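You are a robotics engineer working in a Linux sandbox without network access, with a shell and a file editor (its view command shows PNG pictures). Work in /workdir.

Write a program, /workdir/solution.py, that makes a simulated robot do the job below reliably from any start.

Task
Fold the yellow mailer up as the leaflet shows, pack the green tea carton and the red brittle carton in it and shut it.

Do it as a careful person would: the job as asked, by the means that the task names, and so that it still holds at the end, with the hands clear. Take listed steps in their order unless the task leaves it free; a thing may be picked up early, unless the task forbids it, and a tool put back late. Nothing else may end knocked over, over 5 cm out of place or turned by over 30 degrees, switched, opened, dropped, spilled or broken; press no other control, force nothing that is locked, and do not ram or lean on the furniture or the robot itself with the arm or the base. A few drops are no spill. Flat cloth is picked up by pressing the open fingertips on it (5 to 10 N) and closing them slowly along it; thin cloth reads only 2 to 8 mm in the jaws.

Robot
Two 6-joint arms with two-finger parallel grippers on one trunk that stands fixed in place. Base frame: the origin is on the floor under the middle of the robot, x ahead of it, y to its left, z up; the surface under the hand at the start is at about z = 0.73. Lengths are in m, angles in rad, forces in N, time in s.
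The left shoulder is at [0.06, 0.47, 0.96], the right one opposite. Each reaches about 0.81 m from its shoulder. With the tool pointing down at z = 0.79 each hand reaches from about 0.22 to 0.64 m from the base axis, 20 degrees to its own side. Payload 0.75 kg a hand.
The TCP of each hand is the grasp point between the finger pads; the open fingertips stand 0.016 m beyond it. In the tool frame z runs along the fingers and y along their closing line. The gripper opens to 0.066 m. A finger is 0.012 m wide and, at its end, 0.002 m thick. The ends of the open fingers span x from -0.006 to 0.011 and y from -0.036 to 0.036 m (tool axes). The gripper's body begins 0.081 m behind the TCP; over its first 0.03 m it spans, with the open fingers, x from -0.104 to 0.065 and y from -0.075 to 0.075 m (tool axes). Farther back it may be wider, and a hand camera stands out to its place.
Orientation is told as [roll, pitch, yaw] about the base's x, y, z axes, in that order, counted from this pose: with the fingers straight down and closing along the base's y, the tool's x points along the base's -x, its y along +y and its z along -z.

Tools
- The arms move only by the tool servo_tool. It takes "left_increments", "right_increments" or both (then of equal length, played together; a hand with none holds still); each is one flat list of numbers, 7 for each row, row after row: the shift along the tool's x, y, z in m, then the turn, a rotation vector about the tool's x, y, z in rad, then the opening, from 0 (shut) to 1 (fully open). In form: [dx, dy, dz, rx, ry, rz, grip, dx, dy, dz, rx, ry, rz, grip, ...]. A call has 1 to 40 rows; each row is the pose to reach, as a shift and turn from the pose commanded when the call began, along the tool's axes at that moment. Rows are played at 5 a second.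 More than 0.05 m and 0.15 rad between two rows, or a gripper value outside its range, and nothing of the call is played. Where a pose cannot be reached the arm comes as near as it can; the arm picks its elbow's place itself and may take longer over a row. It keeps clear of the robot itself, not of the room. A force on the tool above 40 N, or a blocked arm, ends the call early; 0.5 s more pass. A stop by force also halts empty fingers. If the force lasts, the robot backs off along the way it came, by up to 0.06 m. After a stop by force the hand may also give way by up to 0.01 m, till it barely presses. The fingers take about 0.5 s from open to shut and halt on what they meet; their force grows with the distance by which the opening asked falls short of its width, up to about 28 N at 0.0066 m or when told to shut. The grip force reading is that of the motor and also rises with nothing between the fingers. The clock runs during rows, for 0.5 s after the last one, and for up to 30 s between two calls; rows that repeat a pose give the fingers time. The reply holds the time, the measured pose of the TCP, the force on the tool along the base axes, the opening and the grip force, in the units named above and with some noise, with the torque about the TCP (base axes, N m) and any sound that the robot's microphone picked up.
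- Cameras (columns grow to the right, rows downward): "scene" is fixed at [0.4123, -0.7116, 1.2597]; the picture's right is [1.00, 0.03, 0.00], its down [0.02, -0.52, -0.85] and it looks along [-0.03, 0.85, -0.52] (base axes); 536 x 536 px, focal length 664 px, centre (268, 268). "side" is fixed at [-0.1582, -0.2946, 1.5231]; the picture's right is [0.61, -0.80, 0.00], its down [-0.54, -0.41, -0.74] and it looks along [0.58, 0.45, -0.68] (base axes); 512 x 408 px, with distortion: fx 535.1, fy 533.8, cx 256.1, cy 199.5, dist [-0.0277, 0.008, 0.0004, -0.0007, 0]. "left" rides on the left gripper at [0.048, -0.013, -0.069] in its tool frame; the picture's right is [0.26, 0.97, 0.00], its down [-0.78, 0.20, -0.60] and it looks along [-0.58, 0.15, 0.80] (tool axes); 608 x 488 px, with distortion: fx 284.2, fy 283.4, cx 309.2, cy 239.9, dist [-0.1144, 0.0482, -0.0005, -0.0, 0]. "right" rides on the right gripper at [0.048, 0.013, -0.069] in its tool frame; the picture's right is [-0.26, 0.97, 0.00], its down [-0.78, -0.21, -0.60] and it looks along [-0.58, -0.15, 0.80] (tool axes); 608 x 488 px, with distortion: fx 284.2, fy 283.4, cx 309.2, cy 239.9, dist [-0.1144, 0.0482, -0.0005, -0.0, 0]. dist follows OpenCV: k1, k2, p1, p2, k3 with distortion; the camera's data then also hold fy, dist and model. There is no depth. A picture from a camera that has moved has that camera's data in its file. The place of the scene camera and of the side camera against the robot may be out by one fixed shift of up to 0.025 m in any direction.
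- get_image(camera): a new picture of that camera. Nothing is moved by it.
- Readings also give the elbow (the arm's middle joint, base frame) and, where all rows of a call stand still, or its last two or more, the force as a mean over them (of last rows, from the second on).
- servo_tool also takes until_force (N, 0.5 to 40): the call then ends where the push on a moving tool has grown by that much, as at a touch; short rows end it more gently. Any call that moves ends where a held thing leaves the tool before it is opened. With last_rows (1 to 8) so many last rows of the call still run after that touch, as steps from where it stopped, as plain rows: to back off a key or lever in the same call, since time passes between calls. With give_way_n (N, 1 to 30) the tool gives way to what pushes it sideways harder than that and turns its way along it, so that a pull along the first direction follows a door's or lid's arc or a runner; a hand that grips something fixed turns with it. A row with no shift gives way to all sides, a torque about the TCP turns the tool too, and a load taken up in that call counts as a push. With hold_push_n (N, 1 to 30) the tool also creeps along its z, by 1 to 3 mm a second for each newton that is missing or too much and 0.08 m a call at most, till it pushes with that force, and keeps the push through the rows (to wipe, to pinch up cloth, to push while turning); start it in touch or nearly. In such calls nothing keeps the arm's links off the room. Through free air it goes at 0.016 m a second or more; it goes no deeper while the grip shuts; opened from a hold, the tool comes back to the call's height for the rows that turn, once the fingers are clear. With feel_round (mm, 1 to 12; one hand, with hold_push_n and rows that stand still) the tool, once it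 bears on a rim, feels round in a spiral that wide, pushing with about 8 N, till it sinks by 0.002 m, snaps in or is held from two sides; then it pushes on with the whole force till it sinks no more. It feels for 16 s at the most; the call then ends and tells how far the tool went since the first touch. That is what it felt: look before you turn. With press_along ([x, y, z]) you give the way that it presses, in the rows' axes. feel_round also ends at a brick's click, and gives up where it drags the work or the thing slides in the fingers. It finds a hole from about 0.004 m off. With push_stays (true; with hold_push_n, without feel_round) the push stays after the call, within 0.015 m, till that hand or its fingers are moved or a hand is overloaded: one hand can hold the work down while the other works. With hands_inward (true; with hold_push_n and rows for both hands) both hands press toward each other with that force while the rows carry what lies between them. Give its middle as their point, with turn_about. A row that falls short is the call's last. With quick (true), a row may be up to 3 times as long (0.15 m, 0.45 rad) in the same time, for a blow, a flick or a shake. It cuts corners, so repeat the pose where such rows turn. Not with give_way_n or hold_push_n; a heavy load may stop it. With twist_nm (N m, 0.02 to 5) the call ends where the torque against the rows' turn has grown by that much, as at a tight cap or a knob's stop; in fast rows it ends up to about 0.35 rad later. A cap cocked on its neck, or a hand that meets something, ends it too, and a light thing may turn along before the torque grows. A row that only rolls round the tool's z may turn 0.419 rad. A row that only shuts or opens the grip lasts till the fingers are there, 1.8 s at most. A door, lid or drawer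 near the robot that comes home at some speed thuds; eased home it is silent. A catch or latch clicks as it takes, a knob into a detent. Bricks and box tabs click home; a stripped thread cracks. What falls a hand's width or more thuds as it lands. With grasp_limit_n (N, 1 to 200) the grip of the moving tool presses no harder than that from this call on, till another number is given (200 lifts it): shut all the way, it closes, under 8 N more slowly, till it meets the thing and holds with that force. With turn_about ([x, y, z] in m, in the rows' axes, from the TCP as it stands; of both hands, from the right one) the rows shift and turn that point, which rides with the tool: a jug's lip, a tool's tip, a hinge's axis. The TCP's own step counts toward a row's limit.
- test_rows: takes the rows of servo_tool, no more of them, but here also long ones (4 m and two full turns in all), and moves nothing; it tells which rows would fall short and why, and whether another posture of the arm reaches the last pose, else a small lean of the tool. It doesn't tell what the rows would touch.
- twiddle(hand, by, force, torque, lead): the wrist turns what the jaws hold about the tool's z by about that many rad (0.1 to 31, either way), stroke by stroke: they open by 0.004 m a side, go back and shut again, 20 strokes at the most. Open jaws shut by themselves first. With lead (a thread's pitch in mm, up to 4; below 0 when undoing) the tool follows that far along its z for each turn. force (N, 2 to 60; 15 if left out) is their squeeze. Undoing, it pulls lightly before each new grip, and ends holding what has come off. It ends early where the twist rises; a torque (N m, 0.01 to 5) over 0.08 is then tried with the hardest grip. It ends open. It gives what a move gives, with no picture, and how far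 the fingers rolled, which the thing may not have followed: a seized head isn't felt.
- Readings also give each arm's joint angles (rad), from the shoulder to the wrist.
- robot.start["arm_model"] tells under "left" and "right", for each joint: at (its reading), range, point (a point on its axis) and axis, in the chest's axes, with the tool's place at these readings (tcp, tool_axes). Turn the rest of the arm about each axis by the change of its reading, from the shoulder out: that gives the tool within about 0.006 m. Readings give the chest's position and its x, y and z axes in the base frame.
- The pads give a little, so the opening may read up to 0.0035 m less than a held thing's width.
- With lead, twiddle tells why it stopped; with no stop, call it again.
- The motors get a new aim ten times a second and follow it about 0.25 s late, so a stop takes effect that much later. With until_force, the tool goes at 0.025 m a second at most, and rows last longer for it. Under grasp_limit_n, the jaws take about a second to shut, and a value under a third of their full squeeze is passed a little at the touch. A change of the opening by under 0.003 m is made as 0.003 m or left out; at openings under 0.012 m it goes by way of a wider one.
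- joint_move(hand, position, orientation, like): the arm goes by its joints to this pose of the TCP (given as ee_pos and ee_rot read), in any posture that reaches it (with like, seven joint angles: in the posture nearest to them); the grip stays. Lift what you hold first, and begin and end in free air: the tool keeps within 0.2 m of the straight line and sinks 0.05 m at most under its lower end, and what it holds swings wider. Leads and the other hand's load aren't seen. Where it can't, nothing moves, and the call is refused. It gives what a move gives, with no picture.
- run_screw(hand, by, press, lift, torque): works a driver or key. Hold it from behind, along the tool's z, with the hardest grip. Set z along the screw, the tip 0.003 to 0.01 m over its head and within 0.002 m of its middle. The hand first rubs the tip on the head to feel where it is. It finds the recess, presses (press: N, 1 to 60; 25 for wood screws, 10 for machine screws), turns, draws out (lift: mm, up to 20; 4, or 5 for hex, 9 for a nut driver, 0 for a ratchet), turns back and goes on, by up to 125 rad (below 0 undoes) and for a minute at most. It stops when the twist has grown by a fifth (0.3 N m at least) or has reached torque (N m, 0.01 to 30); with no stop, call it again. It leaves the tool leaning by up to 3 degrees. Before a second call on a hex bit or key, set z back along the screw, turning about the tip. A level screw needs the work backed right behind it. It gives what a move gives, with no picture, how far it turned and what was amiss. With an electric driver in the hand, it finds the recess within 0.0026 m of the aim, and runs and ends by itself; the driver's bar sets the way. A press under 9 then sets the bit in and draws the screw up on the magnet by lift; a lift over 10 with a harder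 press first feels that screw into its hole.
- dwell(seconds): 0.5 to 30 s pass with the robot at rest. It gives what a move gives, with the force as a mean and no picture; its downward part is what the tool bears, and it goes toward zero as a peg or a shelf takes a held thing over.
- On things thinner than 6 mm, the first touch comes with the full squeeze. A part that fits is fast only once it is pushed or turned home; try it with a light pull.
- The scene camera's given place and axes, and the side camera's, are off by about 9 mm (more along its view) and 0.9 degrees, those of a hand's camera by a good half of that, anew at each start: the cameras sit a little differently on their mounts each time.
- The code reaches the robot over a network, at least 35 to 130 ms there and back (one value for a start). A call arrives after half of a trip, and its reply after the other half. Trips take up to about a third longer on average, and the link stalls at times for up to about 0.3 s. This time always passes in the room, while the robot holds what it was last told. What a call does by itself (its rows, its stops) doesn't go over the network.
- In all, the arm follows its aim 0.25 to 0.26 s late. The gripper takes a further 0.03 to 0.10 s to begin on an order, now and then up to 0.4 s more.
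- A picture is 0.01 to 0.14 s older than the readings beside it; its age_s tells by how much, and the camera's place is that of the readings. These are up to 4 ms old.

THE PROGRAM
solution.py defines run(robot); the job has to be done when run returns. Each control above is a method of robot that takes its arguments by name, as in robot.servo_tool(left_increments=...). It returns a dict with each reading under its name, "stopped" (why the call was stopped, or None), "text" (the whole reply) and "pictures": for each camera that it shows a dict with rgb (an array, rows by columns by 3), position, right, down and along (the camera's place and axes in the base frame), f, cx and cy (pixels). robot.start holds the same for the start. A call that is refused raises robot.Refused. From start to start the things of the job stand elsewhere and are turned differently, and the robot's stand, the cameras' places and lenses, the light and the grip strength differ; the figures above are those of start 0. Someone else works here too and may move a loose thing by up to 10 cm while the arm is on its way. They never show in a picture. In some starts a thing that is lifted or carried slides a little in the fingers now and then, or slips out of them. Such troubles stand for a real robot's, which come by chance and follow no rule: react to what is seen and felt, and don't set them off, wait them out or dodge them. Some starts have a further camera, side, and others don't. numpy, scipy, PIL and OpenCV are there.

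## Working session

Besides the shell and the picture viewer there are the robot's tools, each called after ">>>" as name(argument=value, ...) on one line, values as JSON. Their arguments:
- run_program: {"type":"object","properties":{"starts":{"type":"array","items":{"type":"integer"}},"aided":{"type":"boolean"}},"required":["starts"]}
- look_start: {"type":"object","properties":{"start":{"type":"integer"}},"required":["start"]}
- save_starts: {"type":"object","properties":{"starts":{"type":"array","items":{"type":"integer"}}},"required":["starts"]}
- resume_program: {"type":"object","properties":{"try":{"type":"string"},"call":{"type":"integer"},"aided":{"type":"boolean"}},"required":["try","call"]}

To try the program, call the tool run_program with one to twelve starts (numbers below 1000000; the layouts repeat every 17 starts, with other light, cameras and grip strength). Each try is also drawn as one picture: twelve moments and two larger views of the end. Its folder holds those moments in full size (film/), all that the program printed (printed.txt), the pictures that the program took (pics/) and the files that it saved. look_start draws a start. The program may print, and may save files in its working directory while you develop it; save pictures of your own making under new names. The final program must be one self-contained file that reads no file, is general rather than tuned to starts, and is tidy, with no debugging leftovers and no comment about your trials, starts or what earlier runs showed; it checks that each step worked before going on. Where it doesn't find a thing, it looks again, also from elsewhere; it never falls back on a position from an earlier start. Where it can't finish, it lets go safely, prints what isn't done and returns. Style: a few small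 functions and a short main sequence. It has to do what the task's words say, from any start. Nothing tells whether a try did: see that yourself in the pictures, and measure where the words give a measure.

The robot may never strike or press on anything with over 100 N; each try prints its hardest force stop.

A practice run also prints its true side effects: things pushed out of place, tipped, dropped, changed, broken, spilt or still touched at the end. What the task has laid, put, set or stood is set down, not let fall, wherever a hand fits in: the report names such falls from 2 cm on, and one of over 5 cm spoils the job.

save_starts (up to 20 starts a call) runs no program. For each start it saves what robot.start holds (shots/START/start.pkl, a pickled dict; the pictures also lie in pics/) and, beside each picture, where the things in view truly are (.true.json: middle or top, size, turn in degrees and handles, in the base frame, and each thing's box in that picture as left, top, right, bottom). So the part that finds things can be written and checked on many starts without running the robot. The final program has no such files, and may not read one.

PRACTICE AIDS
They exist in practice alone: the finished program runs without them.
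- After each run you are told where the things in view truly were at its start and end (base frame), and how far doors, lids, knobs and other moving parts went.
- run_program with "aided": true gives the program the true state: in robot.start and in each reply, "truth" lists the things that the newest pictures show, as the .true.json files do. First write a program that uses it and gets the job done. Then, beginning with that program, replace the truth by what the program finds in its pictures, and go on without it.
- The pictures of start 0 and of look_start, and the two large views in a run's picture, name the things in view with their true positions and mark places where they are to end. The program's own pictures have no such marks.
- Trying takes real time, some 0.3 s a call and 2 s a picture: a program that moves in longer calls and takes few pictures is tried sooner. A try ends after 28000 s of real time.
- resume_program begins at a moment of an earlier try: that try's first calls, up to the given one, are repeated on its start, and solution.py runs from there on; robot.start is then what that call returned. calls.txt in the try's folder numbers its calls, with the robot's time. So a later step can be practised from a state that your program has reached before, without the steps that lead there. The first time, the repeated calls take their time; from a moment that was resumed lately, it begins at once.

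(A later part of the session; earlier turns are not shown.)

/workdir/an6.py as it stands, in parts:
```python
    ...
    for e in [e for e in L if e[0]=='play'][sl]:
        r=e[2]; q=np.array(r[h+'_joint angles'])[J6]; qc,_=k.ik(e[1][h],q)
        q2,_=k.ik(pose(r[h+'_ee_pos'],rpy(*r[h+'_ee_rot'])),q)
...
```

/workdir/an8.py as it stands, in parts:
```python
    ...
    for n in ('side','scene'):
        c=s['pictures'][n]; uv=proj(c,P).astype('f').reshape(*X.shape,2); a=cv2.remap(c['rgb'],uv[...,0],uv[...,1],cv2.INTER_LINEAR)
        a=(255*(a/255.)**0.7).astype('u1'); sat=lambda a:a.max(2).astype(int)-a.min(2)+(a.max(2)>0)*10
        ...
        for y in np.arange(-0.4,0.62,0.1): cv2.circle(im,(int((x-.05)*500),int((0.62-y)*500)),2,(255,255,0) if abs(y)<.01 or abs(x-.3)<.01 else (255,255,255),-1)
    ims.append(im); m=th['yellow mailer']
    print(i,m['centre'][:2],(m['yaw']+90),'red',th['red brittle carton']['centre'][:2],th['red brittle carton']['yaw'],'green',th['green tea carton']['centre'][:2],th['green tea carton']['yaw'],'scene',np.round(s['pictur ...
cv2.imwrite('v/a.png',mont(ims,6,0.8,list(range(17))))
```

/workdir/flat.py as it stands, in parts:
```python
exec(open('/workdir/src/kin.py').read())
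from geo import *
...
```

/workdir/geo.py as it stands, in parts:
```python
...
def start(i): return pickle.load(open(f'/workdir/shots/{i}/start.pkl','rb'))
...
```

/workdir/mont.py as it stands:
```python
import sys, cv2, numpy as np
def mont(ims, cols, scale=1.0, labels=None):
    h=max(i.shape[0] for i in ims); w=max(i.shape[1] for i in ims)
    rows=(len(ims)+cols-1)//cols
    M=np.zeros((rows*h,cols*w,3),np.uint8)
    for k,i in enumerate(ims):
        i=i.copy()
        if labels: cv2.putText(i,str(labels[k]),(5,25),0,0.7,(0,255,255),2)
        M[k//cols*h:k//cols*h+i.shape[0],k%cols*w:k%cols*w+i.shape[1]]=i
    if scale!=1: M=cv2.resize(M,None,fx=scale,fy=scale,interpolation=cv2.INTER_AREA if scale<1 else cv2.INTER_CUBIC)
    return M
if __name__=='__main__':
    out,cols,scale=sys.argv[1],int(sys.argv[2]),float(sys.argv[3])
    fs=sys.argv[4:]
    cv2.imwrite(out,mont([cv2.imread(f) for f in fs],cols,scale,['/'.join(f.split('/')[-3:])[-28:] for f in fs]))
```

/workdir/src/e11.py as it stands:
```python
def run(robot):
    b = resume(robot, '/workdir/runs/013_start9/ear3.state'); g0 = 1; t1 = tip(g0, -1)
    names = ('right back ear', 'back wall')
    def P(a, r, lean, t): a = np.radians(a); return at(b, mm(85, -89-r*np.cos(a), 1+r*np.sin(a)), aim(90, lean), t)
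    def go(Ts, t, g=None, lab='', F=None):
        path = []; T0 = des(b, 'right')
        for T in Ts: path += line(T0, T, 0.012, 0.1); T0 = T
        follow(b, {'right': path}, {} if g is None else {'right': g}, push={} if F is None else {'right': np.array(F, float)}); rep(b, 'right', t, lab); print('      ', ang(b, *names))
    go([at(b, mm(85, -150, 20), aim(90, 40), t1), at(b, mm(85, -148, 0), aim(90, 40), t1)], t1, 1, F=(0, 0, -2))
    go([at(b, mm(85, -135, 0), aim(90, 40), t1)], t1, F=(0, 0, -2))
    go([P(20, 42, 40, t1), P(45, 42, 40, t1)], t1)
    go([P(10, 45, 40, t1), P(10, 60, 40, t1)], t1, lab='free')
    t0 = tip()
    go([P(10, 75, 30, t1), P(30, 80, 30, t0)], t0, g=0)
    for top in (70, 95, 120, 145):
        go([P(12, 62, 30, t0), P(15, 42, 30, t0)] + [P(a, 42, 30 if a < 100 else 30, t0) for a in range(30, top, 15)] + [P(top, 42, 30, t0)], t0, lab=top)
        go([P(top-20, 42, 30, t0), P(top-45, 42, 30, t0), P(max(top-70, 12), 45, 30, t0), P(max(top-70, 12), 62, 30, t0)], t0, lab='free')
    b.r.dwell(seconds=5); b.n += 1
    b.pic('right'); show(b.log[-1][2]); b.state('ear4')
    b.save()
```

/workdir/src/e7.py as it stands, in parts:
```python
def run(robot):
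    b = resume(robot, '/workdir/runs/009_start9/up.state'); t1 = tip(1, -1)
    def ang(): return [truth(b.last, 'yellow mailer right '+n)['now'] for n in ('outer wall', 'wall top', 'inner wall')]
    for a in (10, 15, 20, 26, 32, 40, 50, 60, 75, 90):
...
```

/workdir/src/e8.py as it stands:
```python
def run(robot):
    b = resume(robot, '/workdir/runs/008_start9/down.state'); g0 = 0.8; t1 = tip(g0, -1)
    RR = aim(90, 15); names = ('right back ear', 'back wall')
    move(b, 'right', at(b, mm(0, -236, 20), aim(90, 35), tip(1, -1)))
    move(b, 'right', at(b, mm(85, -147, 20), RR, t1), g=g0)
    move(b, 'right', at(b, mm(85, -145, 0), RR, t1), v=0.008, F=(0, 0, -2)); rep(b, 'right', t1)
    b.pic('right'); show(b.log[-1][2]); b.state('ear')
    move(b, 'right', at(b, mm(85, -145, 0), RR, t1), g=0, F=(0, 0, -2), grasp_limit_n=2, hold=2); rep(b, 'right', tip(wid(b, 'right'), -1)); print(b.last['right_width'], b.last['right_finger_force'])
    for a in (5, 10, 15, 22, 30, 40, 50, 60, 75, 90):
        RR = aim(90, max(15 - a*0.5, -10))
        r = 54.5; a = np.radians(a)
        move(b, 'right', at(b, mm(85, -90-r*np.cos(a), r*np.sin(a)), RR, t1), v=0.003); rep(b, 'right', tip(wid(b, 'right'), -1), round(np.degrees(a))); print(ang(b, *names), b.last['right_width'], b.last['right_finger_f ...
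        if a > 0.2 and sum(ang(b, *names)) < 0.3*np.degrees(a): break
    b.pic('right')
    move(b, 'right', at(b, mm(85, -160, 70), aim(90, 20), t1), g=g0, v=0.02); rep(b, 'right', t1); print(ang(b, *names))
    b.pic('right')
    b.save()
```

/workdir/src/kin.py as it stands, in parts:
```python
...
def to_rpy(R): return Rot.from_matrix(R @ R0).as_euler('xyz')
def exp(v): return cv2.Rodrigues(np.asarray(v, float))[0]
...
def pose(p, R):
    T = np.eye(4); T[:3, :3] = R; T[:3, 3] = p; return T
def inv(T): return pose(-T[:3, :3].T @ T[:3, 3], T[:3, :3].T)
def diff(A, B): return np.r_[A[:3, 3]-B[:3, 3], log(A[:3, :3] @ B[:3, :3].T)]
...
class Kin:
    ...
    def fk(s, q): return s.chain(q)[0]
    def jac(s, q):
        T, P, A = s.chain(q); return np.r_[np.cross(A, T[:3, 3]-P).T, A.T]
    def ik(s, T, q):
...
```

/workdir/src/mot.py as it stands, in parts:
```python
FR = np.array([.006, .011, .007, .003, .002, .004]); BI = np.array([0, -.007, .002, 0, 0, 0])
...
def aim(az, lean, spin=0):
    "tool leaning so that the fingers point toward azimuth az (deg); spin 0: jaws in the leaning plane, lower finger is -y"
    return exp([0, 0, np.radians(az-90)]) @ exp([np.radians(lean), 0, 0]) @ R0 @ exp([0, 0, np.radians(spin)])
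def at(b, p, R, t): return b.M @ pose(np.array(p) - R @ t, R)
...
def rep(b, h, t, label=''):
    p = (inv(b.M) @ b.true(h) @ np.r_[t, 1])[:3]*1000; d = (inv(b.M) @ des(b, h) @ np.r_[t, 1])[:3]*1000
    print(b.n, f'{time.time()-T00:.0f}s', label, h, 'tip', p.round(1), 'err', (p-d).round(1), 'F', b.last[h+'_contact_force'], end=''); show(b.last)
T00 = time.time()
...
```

View /workdir/v/a.png

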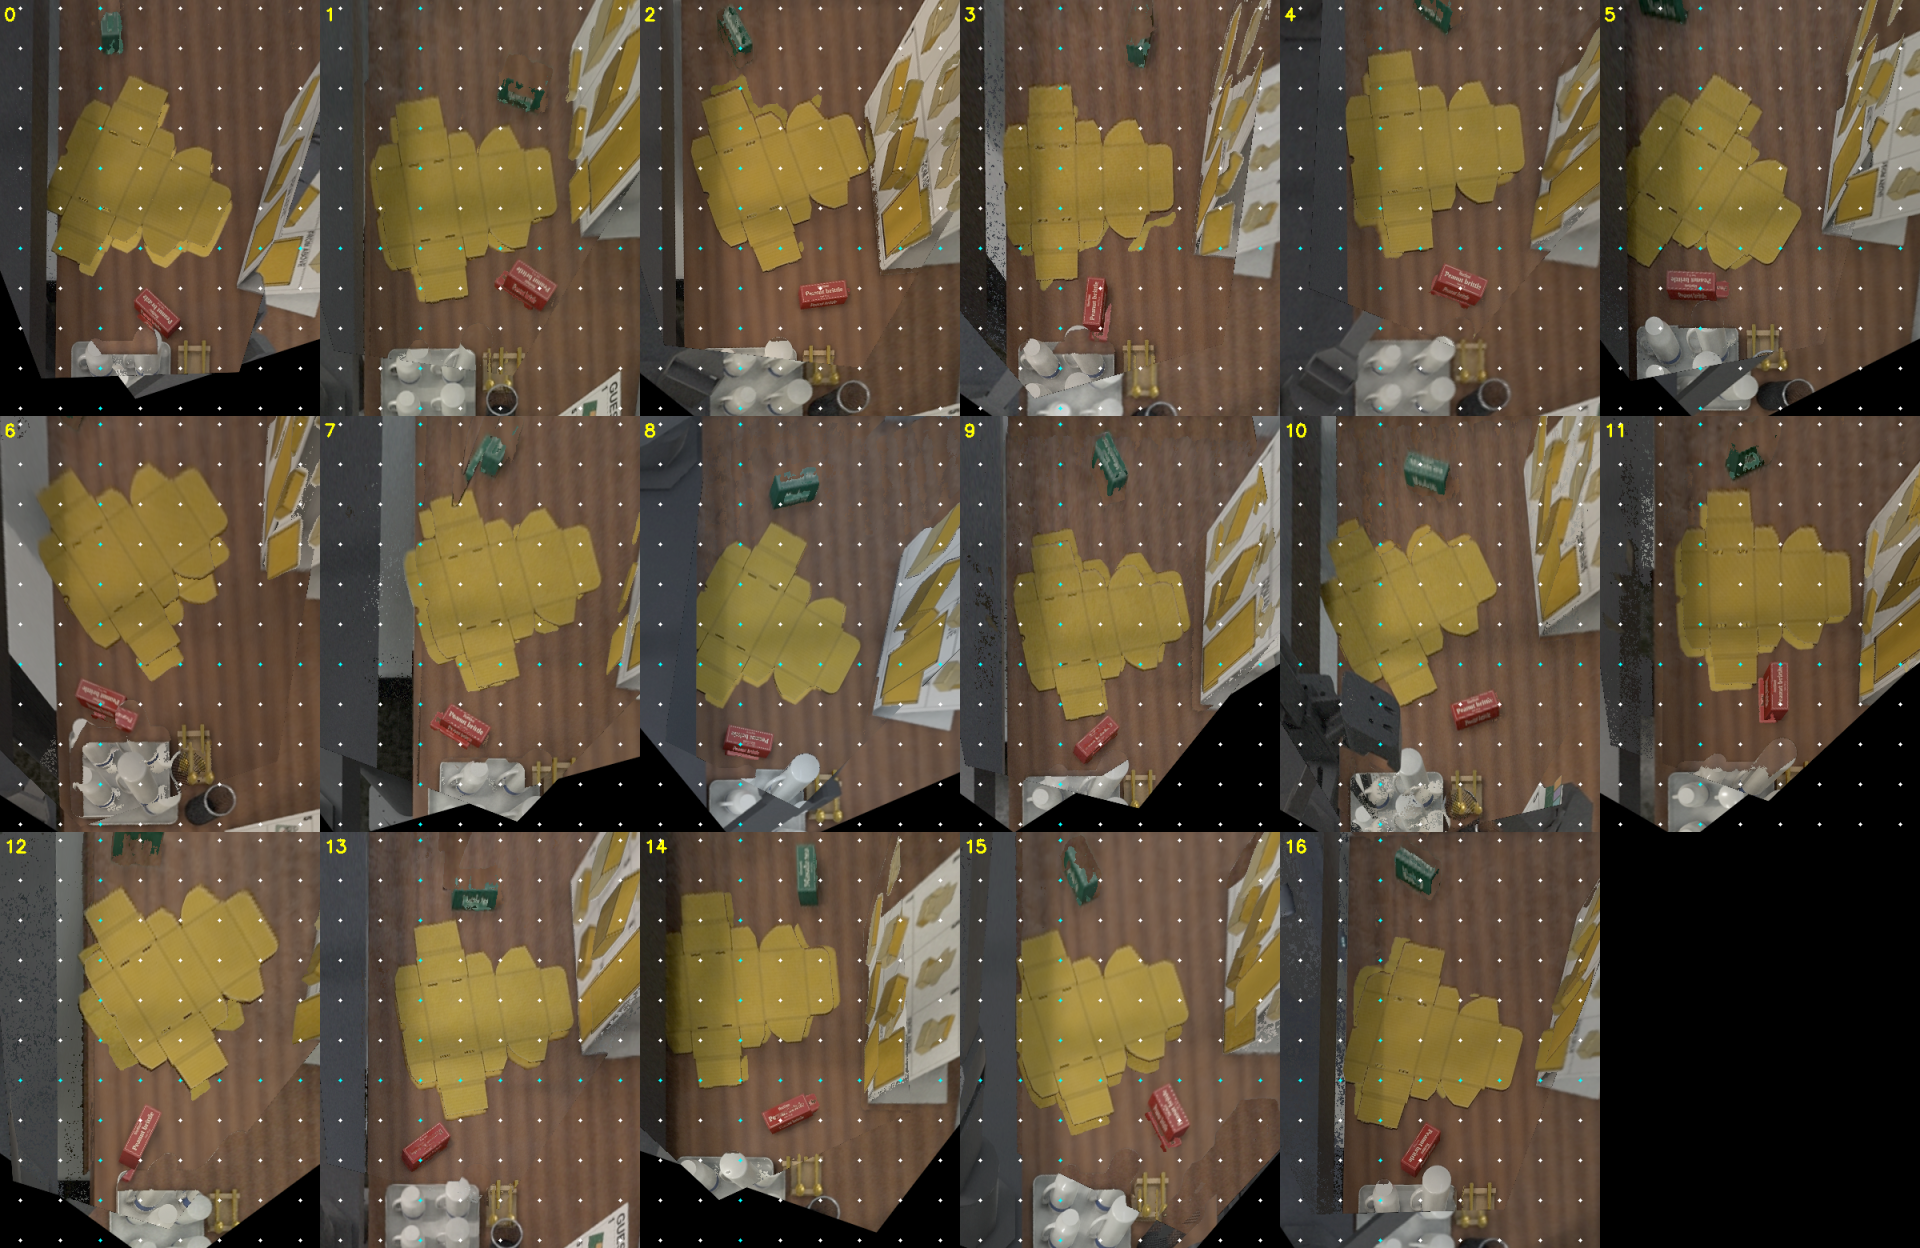

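```bash
cd /workdir
cat > sim.py <<'EOF'
"Own rough replica of the cell, for designing motions."
import sys, pickle, numpy as np, mujoco, cv2
sys.path.insert(0, '/workdir/src')
from kin import *
from geo import start as load_start, truth as load_truth
from mont import mont
TH = 2.6
def rect(x0, x1, y0, y1): return [(x0, y0), (x1, y0), (x1, y1), (x0, y1)]
def sym(P): return P + [(x, -y) for x, y in P]
PAN = {'base': (None, None, None, 0, rect(-56.5, 56.5, -93.2, 93.2)),
       'front wall': ('base', (-56.5, 0), (0, 1, 0), 180, rect(-121, -56.5, -90, 90)),
       'back wall': ('base', (56.5, 0), (0, -1, 0), 180, rect(56.5, 121.5, -90, 90)),
       'lid': ('back wall', (121.5, 0), (0, -1, 0), 164, rect(121.5, 231.4, -82, 82)),
       'tuck flap': ('lid', (231.4, 0), (0, -1, 0), 155, sym([(231.4, 77.5), (269, 77.5), (279.5, 74.7), (287.2, 67), (290, 56.5)]))}
for side, s in (('left', 1), ('right', -1)):
    f = lambda P, m=1: [(m*x, s*y) for x, y in P]; ear = [(60, 90), (60, 138), (63, 142), (104, 142), (117, 117), (119, 90)]
    PAN[side+' front ear'] = ('front wall', (0, s*90), (s, 0, 0), 59, f(ear, -1))
    PAN[side+' back ear'] = ('back wall', (0, s*90), (s, 0, 0), 59, f(ear))
    PAN[side+' outer wall'] = ('base', (0, s*93.2), (s, 0, 0), 113, f(rect(-57.5, 57.5, 93.2, 158.3)))
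    PAN[side+' wall top'] = (side+' outer wall', (0, s*158.3), (s, 0, 0), 108, f(rect(-53.8, 53.8, 158.3, 165)))
    PAN[side+' inner wall'] = (side+' wall top', (0, s*165), (s, 0, 0), 108, f([(-53.8, 165), (53.8, 165), (51, 228.4), (-51, 228.4)]))
    PAN[side+' lid wing'] = ('lid', (0, s*82), (s, 0, 0), 99, f([(124.6, 82), (127.5, 95), (134.6, 108), (147.8, 122), (170, 138), (205, 138), (224, 83)]))
KP = np.array([100, 265, 227, 40, 80, 20.]); FR = np.array([.006, .011, .007, .003, .002, .004]); BI = np.array([0, -.007, .002, 0, 0, 0])
S = lambda v: ' '.join(f'{x:.6g}' for x in np.ravel(v))
def quat(R): return np.roll(Rot.from_matrix(R).as_quat(), 1)
FINGER = [(x, y, 16-h) for x, y, h in [(-1.7, 0, 0), (8.7, 0, 0), (-1.7, 2, 0), (8.7, 2, 0), (-28, 4.6, 60), (28.5, 4.6, 58), (-26, 24, 52), (26, 24, 52), (-28, 25.5, 62), (28.5, 25.5, 62),
          (-20, 6, 82), (20, 6, 82), (-20, 25.5, 82), (20, 25.5, 82), (-20, 6, 97), (20, 6, 97), (-20, 25.5, 97), (20, 25.5, 97)]]
def build(st, th, kc, mu, M=None):
    A = []; W = []; ACT = []; EQ = []; EX = []
    def panel(n):
        par, o, ax, L, P = PAN[n]; V = [(x, y, z) for x, y in P for z in (0, TH)]
        A.append(f'<mesh name="{n}" vertex="{S(np.array(V)/1000)}"/>'); k = kc*L/1000*57.3
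        if par: j = f'<joint name="{n}" pos="{S(np.r_[o, TH/2]/1000)}" axis="{S(ax)}" stiffness="{k}" frictionloss="{k*0.021}" damping="{k*0.02}" armature="2e-5" range="-0.5 3.1" solreffriction="0.004 1" solimpfriction="0.99 0.999 0.001"/>'; pq = ''
        else: j = '<freejoint name="base"/>'; pq = f'pos="{S(M[:3, 3])}" quat="{S(quat(M[:3, :3]))}"'
        return f'<body name="{n}" {pq}>{j}<geom name="{n}" type="mesh" mesh="{n}" density="173" friction="0.38" rgba="0.9 0.72 0.2 1"/>' + ''.join(panel(c) for c in PAN if PAN[c][0] == n) + '</body>'
    W.append(panel('base'))
    for side, s in (('left', 1), ('right', -1)):
        EX += [(side+' outer wall', side+' inner wall')]
        EQ.append(f'<connect name="{side} tab" site1="{side} tab" site2="{side} slot" active="false" solref="0.01 1"/>')
        W[0] = W[0].replace(f'<geom name="{side} inner wall"', f'<site name="{side} tab" pos="0 {s*.2284} .0013"/><geom name="{side} inner wall"').replace('<geom name="base"', f'<site name="{side} slot" pos="0 {s*.0865} .003"/><geom name="base"')
    for n, size, m, col in (('green tea carton', (.0525, .022, .0095), .045, '0.1 0.5 0.3'), ('red brittle carton', (.055, .021, .0085), .075, '0.7 0.1 0.1')):
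        t = th[n]; W.append(f'<body name="{n}" pos="{S([*t["centre"][:2], .73+size[2]])}" quat="{S(quat(exp([0, 0, np.radians(t["yaw"])])))}"><freejoint name="{n}"/><geom name="{n}" type="box" size="{S(size)}" mass="{m}" friction="0.38" rgba="{col} 1"/></body>')
    for f in (1, -1): A.append(f'<mesh name="finger{f}" vertex="{S(np.array(FINGER)*[1, f, 1]/1000)}"/>')
    for h in ('left', 'right'):
        k = Kin(st, h); x = ''; col = '0.35 0.35 0.5 1' if h == 'left' else '0.5 0.35 0.35 1'
        G = lambda n, t: f'<geom name="{h} {n}" {t} rgba="{col}" friction="{mu}" priority="1" mass="0.02"/>'
        cap = lambda n, a, b, r: G(n, f'type="capsule" fromto="{S(a)} {S(b)}" size="{r}"')
        box = lambda n, x0, x1, y0, y1, h0, h1: G(n, f'type="box" pos="{S(np.array([x0+x1, y0+y1, 32-h0-h1])/2000)}" size="{S(np.array([x1-x0, y1-y0, h1-h0])/2000)}"')
        for i in range(6):
            x += f'<body name="{h}{i}" gravcomp="1"><inertial pos="{S(k.pt[min(i+1, 5)])}" mass="{[.8, .6, .3, .3, .15, .3][i]}" diaginertia=".001 .001 .001"/><joint name="{h}{i}" pos="{S(k.pt[i])}" axis="{S(k.ax[i])}" ref="{k.at[i]}" frictionloss="{FR[i]*KP[i]}" damping="{KP[i]*0.09}" armature="{KP[i]*0.002}" solreffriction="0.004 1" solimpfriction="0.99 0.999 0.001"/>'
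            ACT.append(f'<position name="{h}{i}" joint="{h}{i}" kp="{KP[i]}"/>')
            if i == 1: x += cap('upper', k.pt[1], k.pt[2], .03)
            if i == 3: x += cap('fore', k.pt[2], k.pt[4], .03)
        sy = -13 if h == 'left' else 13
        x += f'<body name="{h} tool" pos="{S(k.T0[:3, 3])}" quat="{S(quat(k.T0[:3, :3]))}" gravcomp="1">' + box('rail', -28, 28, -75, 75, 97, 115) + box('motor', -35, 15, -20, 20, 115, 200) + box('block', -112, -35, -22, 22, 113, 155) + box('cam', 28, 65, sy-12, sy+12, 85, 110)
        for f in (1, -1): x += f'<body name="{h} f{f}" gravcomp="1"><joint name="{h} f{f}" type="slide" axis="0 {f} 0" range="0 0.033" damping="30" armature="0.3"/>' + G(f'finger{f}', f'type="mesh" mesh="finger{f}"') + '</body>'
        EQ.append(f'<joint joint1="{h} f1" joint2="{h} f-1" solref="0.004 1" solimp="0.99 0.999 0.001"/>'); EX.append((f'{h} f1', f'{h} f-1'))
        ACT.append(f'<position name="{h} grip" joint="{h} f1" kp="17000" forcerange="-56 56"/>')
        W.append(x + '</body>'*7)
    return f'''<mujoco><compiler angle="radian"/><option timestep="0.002" integrator="implicitfast" cone="elliptic" impratio="20"/>
<default><geom solref="0.004 1" solimp="0.98 0.995 0.001"/></default><asset>{"".join(A)}</asset>
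<worldbody><geom name="table" type="plane" pos="0 0 0.73" size="2 2 .1" friction="0.38" rgba="0.45 0.3 0.22 1"/><geom name="shelf" type="box" pos="0.02 0 0.815" size="0.14 0.6 0.018" rgba=".3 .3 .3 1"/>{"".join(W)}</worldbody>
<contact>{"".join(f'<exclude body1="{a}" body2="{b}"/>' for a, b in EX)}</contact><equality>{"".join(EQ)}</equality><actuator>{"".join(ACT)}</actuator></mujoco>'''
class Refused(Exception): pass
class Robot:
    Refused = Refused
    def __init__(s, n=9, kc=0.018, mu=1.0, yld=23.5, place=None):
        st = load_start(n); th = load_truth(n); t = th['yellow mailer']; s.yld = np.radians(yld)
        place = place or (*t['centre'][:2], t['yaw']+90)
        s.m = m = mujoco.MjModel.from_xml_string(build(st, th, kc, mu, pose([*place[:2], .73], exp([0, 0, np.radians(place[2])])))); s.d = d = mujoco.MjData(m)
        s.kin = {h: Kin(st, h) for h in ('left', 'right')}; s.names = [n for n in PAN if n != 'base']
        s.ci = np.array([m.joint(n).qposadr[0] for n in s.names]); s.qi = {h: np.array([m.joint(f'{h}{i}').qposadr[0] for i in range(6)]) for h in s.kin}
        s.ai = {h: m.actuator(h+'0').id for h in s.kin}; s.cmd = {}; s.aim = {}; s.f = {}; s.g = {}; s.gf = {}
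        for h, k in s.kin.items():
            s.aim[h] = k.at.copy(); s.f[h] = k.at.copy(); s.cmd[h] = k.T0; s.g[h] = 1.; s.gf[h] = 1.
            d.joint(h+' f1').qpos = d.joint(h+' f-1').qpos = .033
        s.frames = []; s.every = None; s.hits = {}; s.views = [(-150, 35), (-90, 5), (180, 10)]; s.calls = 0
        s.step(0.3); s.start = dict(st, **s.reply())
    def step(s, dt):
        m, d = s.m, s.d
        for _ in range(round(dt/0.01)):
            for h in s.kin:
                s.f[h] += (s.aim[h]-s.f[h])*0.08; d.ctrl[s.ai[h]:s.ai[h]+6] = s.f[h]-BI
                s.gf[h] += np.clip(s.g[h]-s.gf[h], -.02, .02); d.ctrl[s.ai[h]+6] = s.gf[h]*.033 - (.003 if s.gf[h] < 1e-6 else 0)
            q = d.qpos[s.ci]; m.qpos_spring[s.ci] = np.clip(m.qpos_spring[s.ci], q-s.yld, q+s.yld)
            mujoco.mj_step(m, d, 5)
            for h in s.kin:
                e = m.equality(h+' tab').id
                if not d.eq_active[e] and np.linalg.norm(d.site(h+' tab').xpos-d.site(h+' slot').xpos) < .0015: d.eq_active[e] = 1; print('   click', h)
        f = np.zeros(6)
        for i, (a, b) in enumerate(d.contact.geom):
            na, nb = m.geom(a).name, m.geom(b).name; arm = [n.split()[-1] in ('upper', 'fore', 'rail', 'motor', 'block', 'cam', 'finger1', 'finger-1') for n in (na, nb)]
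            if any(arm): mujoco.mj_contactForce(m, d, i, f); key = f'{na}/{nb}'; s.hits[key] = max(s.hits.get(key, 0), f[0])
        if s.every and d.time >= s.next: s.snap(); s.next = d.time + s.every - 1e-6
    def film(s, every): s.every = every; s.next = s.d.time
    def snap(s): s.frames.append((s.d.time, s.d.qpos.copy()))
    def T(s, n): b = s.d.body(n); return pose(b.xpos, b.xmat.reshape(3, 3))
    def angles(s): return dict(zip(s.names, np.degrees(s.d.qpos[s.ci])))
    def reply(s):
        d = s.d; r = dict(t=d.time, stopped=None, text='')
        for h, k in s.kin.items():
            q = d.qpos[s.qi[h]]; T = k.fk(q); r[h+'_ee_pos'] = T[:3, 3]; r[h+'_ee_rot'] = to_rpy(T[:3, :3]); r[h+'_joint angles'] = np.insert(q, 2, 0)
            r[h+'_width'] = float(2*d.joint(h+' f1').qpos[0]); r[h+'_finger_force'] = abs(d.actuator(h+' grip').force[0])/2
            r[h+'_contact_force'] = (-np.linalg.pinv(k.jac(q).T) @ (KP*(s.f[h]-BI-q)))[:3].round(1)
        def ent(n, name, c):
            T = s.T(n); return dict(name=name, centre=(T @ np.r_[c, 1])[:3], yaw=np.degrees(np.arctan2(T[1, 0], T[0, 0])), tilt=np.degrees(np.arccos(min(1, T[2, 2]))))
        r['truth'] = [ent('base', 'yellow mailer', [0, 0, .0013])] + [ent(n, n, [0, 0, 0]) for n in ('green tea carton', 'red brittle carton')]
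        r['truth'][0]['yaw'] -= 90
        r['truth'] += [dict(name='yellow mailer '+n, now=a) for n, a in s.angles().items()]
        return r
    def servo_tool(s, left_increments=None, right_increments=None, grasp_limit_n=None, **kw):
        R = {h: np.reshape(r, (-1, 7)) for h, r in (('left', left_increments), ('right', right_increments)) if r is not None}; s.calls += 1
        for h, r in R.items():
            if len(r) > 40: raise Refused('rows')
            P = [np.eye(4)] + [pose(x[:3], exp(x[3:6])) for x in r]
            for a, b in zip(P, P[1:]):
                e = diff(a, b); roll = np.linalg.norm((inv(a) @ b)[:2, 2]) < 1e-4 and np.linalg.norm(e[:3]) < 1e-4
                if np.linalg.norm(e[:3]) > .05 or np.linalg.norm(e[3:]) > (.419 if roll else .15): raise Refused(f'step {e}')
            if grasp_limit_n: s.m.actuator(h+' grip').forcerange = np.array([-2, 2])*min(28, grasp_limit_n)
        C = dict(s.cmd)
        for i in range(len(next(iter(R.values())))):
            Q = {}
            for h, r in R.items():
                s.cmd[h] = C[h] @ pose(r[i, :3], exp(r[i, 3:6])); Q[h], e = s.kin[h].ik(s.cmd[h], s.aim[h]); s.g[h] = r[i, 6]
                if e > 1e-3: print('   SHORT', h, i, e)
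            for w in (.5, 1):
                for h in R: s.aim[h] = s.aim[h] + (Q[h]-s.aim[h])*w
                s.step(.1)
        for _ in range(6): s.step(.1)
        return s.reply()
    def dwell(s, seconds): s.step(seconds); return s.reply()
    def get_image(s, camera): return dict(pictures={camera: s.start['pictures'][camera]}, truth=s.reply()['truth'], text='')
    def dump(s):
        return pickle.dumps((s.d.qpos.copy(), s.d.qvel.copy(), s.d.time, s.d.eq_active.copy(), s.m.qpos_spring.copy(), s.m.actuator_forcerange.copy(), s.cmd, s.aim, s.f, s.g, s.gf))
    def load(s, x):
        s.d.qpos[:], s.d.qvel[:], s.d.time, s.d.eq_active[:], s.m.qpos_spring[:], s.m.actuator_forcerange[:], s.cmd, s.aim, s.f, s.g, s.gf = pickle.loads(x); mujoco.mj_forward(s.m, s.d); s.start = dict(s.start, **s.reply())
    def render(s, qpos, az, el, n=300, span=0.26, centre=(0, 0, 0.09)):
        m = s.m; d = mujoco.MjData(m); d.qpos[:] = qpos; mujoco.mj_kinematics(m, d); az, el = np.radians([az, el])
        u = np.array([np.cos(az)*np.cos(el), np.sin(az)*np.cos(el), np.sin(el)]); r = np.array([-np.sin(az), np.cos(az), 0]); up = np.cross(u, r)
        c = d.body('base').xpos*[1, 1, 0] + [0, 0, .73] + centre; Z = np.full((n, n), -9.); im = np.full((n, n, 3), (60, 75, 105), 'u1'); ID = np.zeros((n, n), int); k = 0
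        Y, X = np.mgrid[:n, :n]
        for g in range(2, m.ngeom):
            V, F = hull(m, g); P = (V @ d.geom_xmat[g].reshape(3, 3).T + d.geom_xpos[g] - c) @ np.c_[r, -up, u]*(n/2/span) + [n/2, n/2, 0]
            for f in F:
                p = P[f]; nn = np.cross(p[1]-p[0], p[2]-p[0]); nn /= np.linalg.norm(nn)+1e-12
                if nn[2] > -1e-3: continue
                x0, y0 = np.clip(p[:, :2].min(0), 0, n).astype(int); x1, y1 = np.clip(p[:, :2].max(0)+2, 0, n).astype(int)
                if x1 <= x0 or y1 <= y0: continue
                mk = np.zeros((y1-y0, x1-x0), 'u1'); cv2.fillConvexPoly(mk, ((p[:, :2]-[x0, y0])*16).astype('i4'), 1, shift=4); sl = np.s_[y0:y1, x0:x1]
                z = np.clip(p[0, 2] - (nn[0]*(X[sl]-p[0, 0]) + nn[1]*(Y[sl]-p[0, 1]))/nn[2], p[:, 2].min(), p[:, 2].max())/1000; w = (mk > 0) & (z > Z[sl])
                Z[sl][w] = z[w]; ID[sl][w] = g; im[sl][w] = 255*m.geom_rgba[g, 2::-1]*(0.55+0.45*abs(nn @ [.35, .55, .76]))
        im[(ID != np.roll(ID, 1, 0)) | (ID != np.roll(ID, 1, 1))] //= 2
        return im
    def sheet(s, out='v/s.png', views=None, cols=6, n=300, k=12, **kw):
        fr = s.frames if len(s.frames) <= k else [s.frames[i] for i in np.linspace(0, len(s.frames)-1, k).astype(int)]; views = views or s.views; ims = []; lab = []
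        for a in range(0, len(fr), cols):
            for v in views:
                row = fr[a:a+cols]; ims += [s.render(q, *v, n=n, **kw) for t, q in row] + [np.zeros((n, n, 3), 'u1')]*(cols-len(row)); lab += [f'{t:.1f}' for t, q in row] + ['']*(cols-len(row))
        cv2.imwrite('/workdir/'+out, mont(ims, cols, 1, lab))
_H = {}
def hull(m, g):
    from scipy.spatial import ConvexHull
    if g not in _H:
        t, z = m.geom_type[g], m.geom_size[g]
        if t == 7: i = m.geom_dataid[g]; V = m.mesh_vert[m.mesh_vertadr[i]:][:m.mesh_vertnum[i]].astype(float)
        elif t == 6: V = np.array([(a, b, c) for a in (-1, 1) for b in (-1, 1) for c in (-1, 1)])*z
        else: V = np.array([(z[0]*np.cos(a), z[0]*np.sin(a), c*(z[1]+z[0]*.7)) for a in np.arange(8)*np.pi/4 for c in (-1, 1)])
        H = ConvexHull(V); F = [f if np.cross(V[f[1]]-V[f[0]], V[f[2]]-V[f[0]]) @ e[:3] > 0 else f[::-1] for f, e in zip(H.simplices, H.equations)]; _H[g] = V, F
    return _H[g]
if __name__ == '__main__':
    import time; t = time.time(); r = Robot(); print(time.time()-t); r.step(3); print(time.time()-t, r.d.ncon); r.snap(); r.sheet(cols=1, n=400, span=.4); print(time.time()-t, r.reply()['truth'][:4])
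EOF
python3 sim.py
```

```text
0.035393476486206055
0.24279022216796875 56
0.3783226013183594 [{'name': 'yellow mailer', 'centre': array([0.336 , 0.109 , 0.7313]), 'yaw': np.float64(-78.99999659061403), 'tilt': np.float64(1.9913252241518953e-05)}, {'name': 'green tea carton', 'centre': array([0.443 , 0.508 , 0.7395]), 'yaw': np.float64(116.99994762989253), 'tilt': np.float64(0.0)}, {'name': 'red brittle carton', 'centre': array([ 0.402 , -0.184 ,  0.7385]), 'yaw': np.float64(42.999957683254436), 'tilt': np.float64(0.0)}, {'name': 'yellow mailer front wall', 'now': np.float64(1.0711996350656925e-05)}]
```

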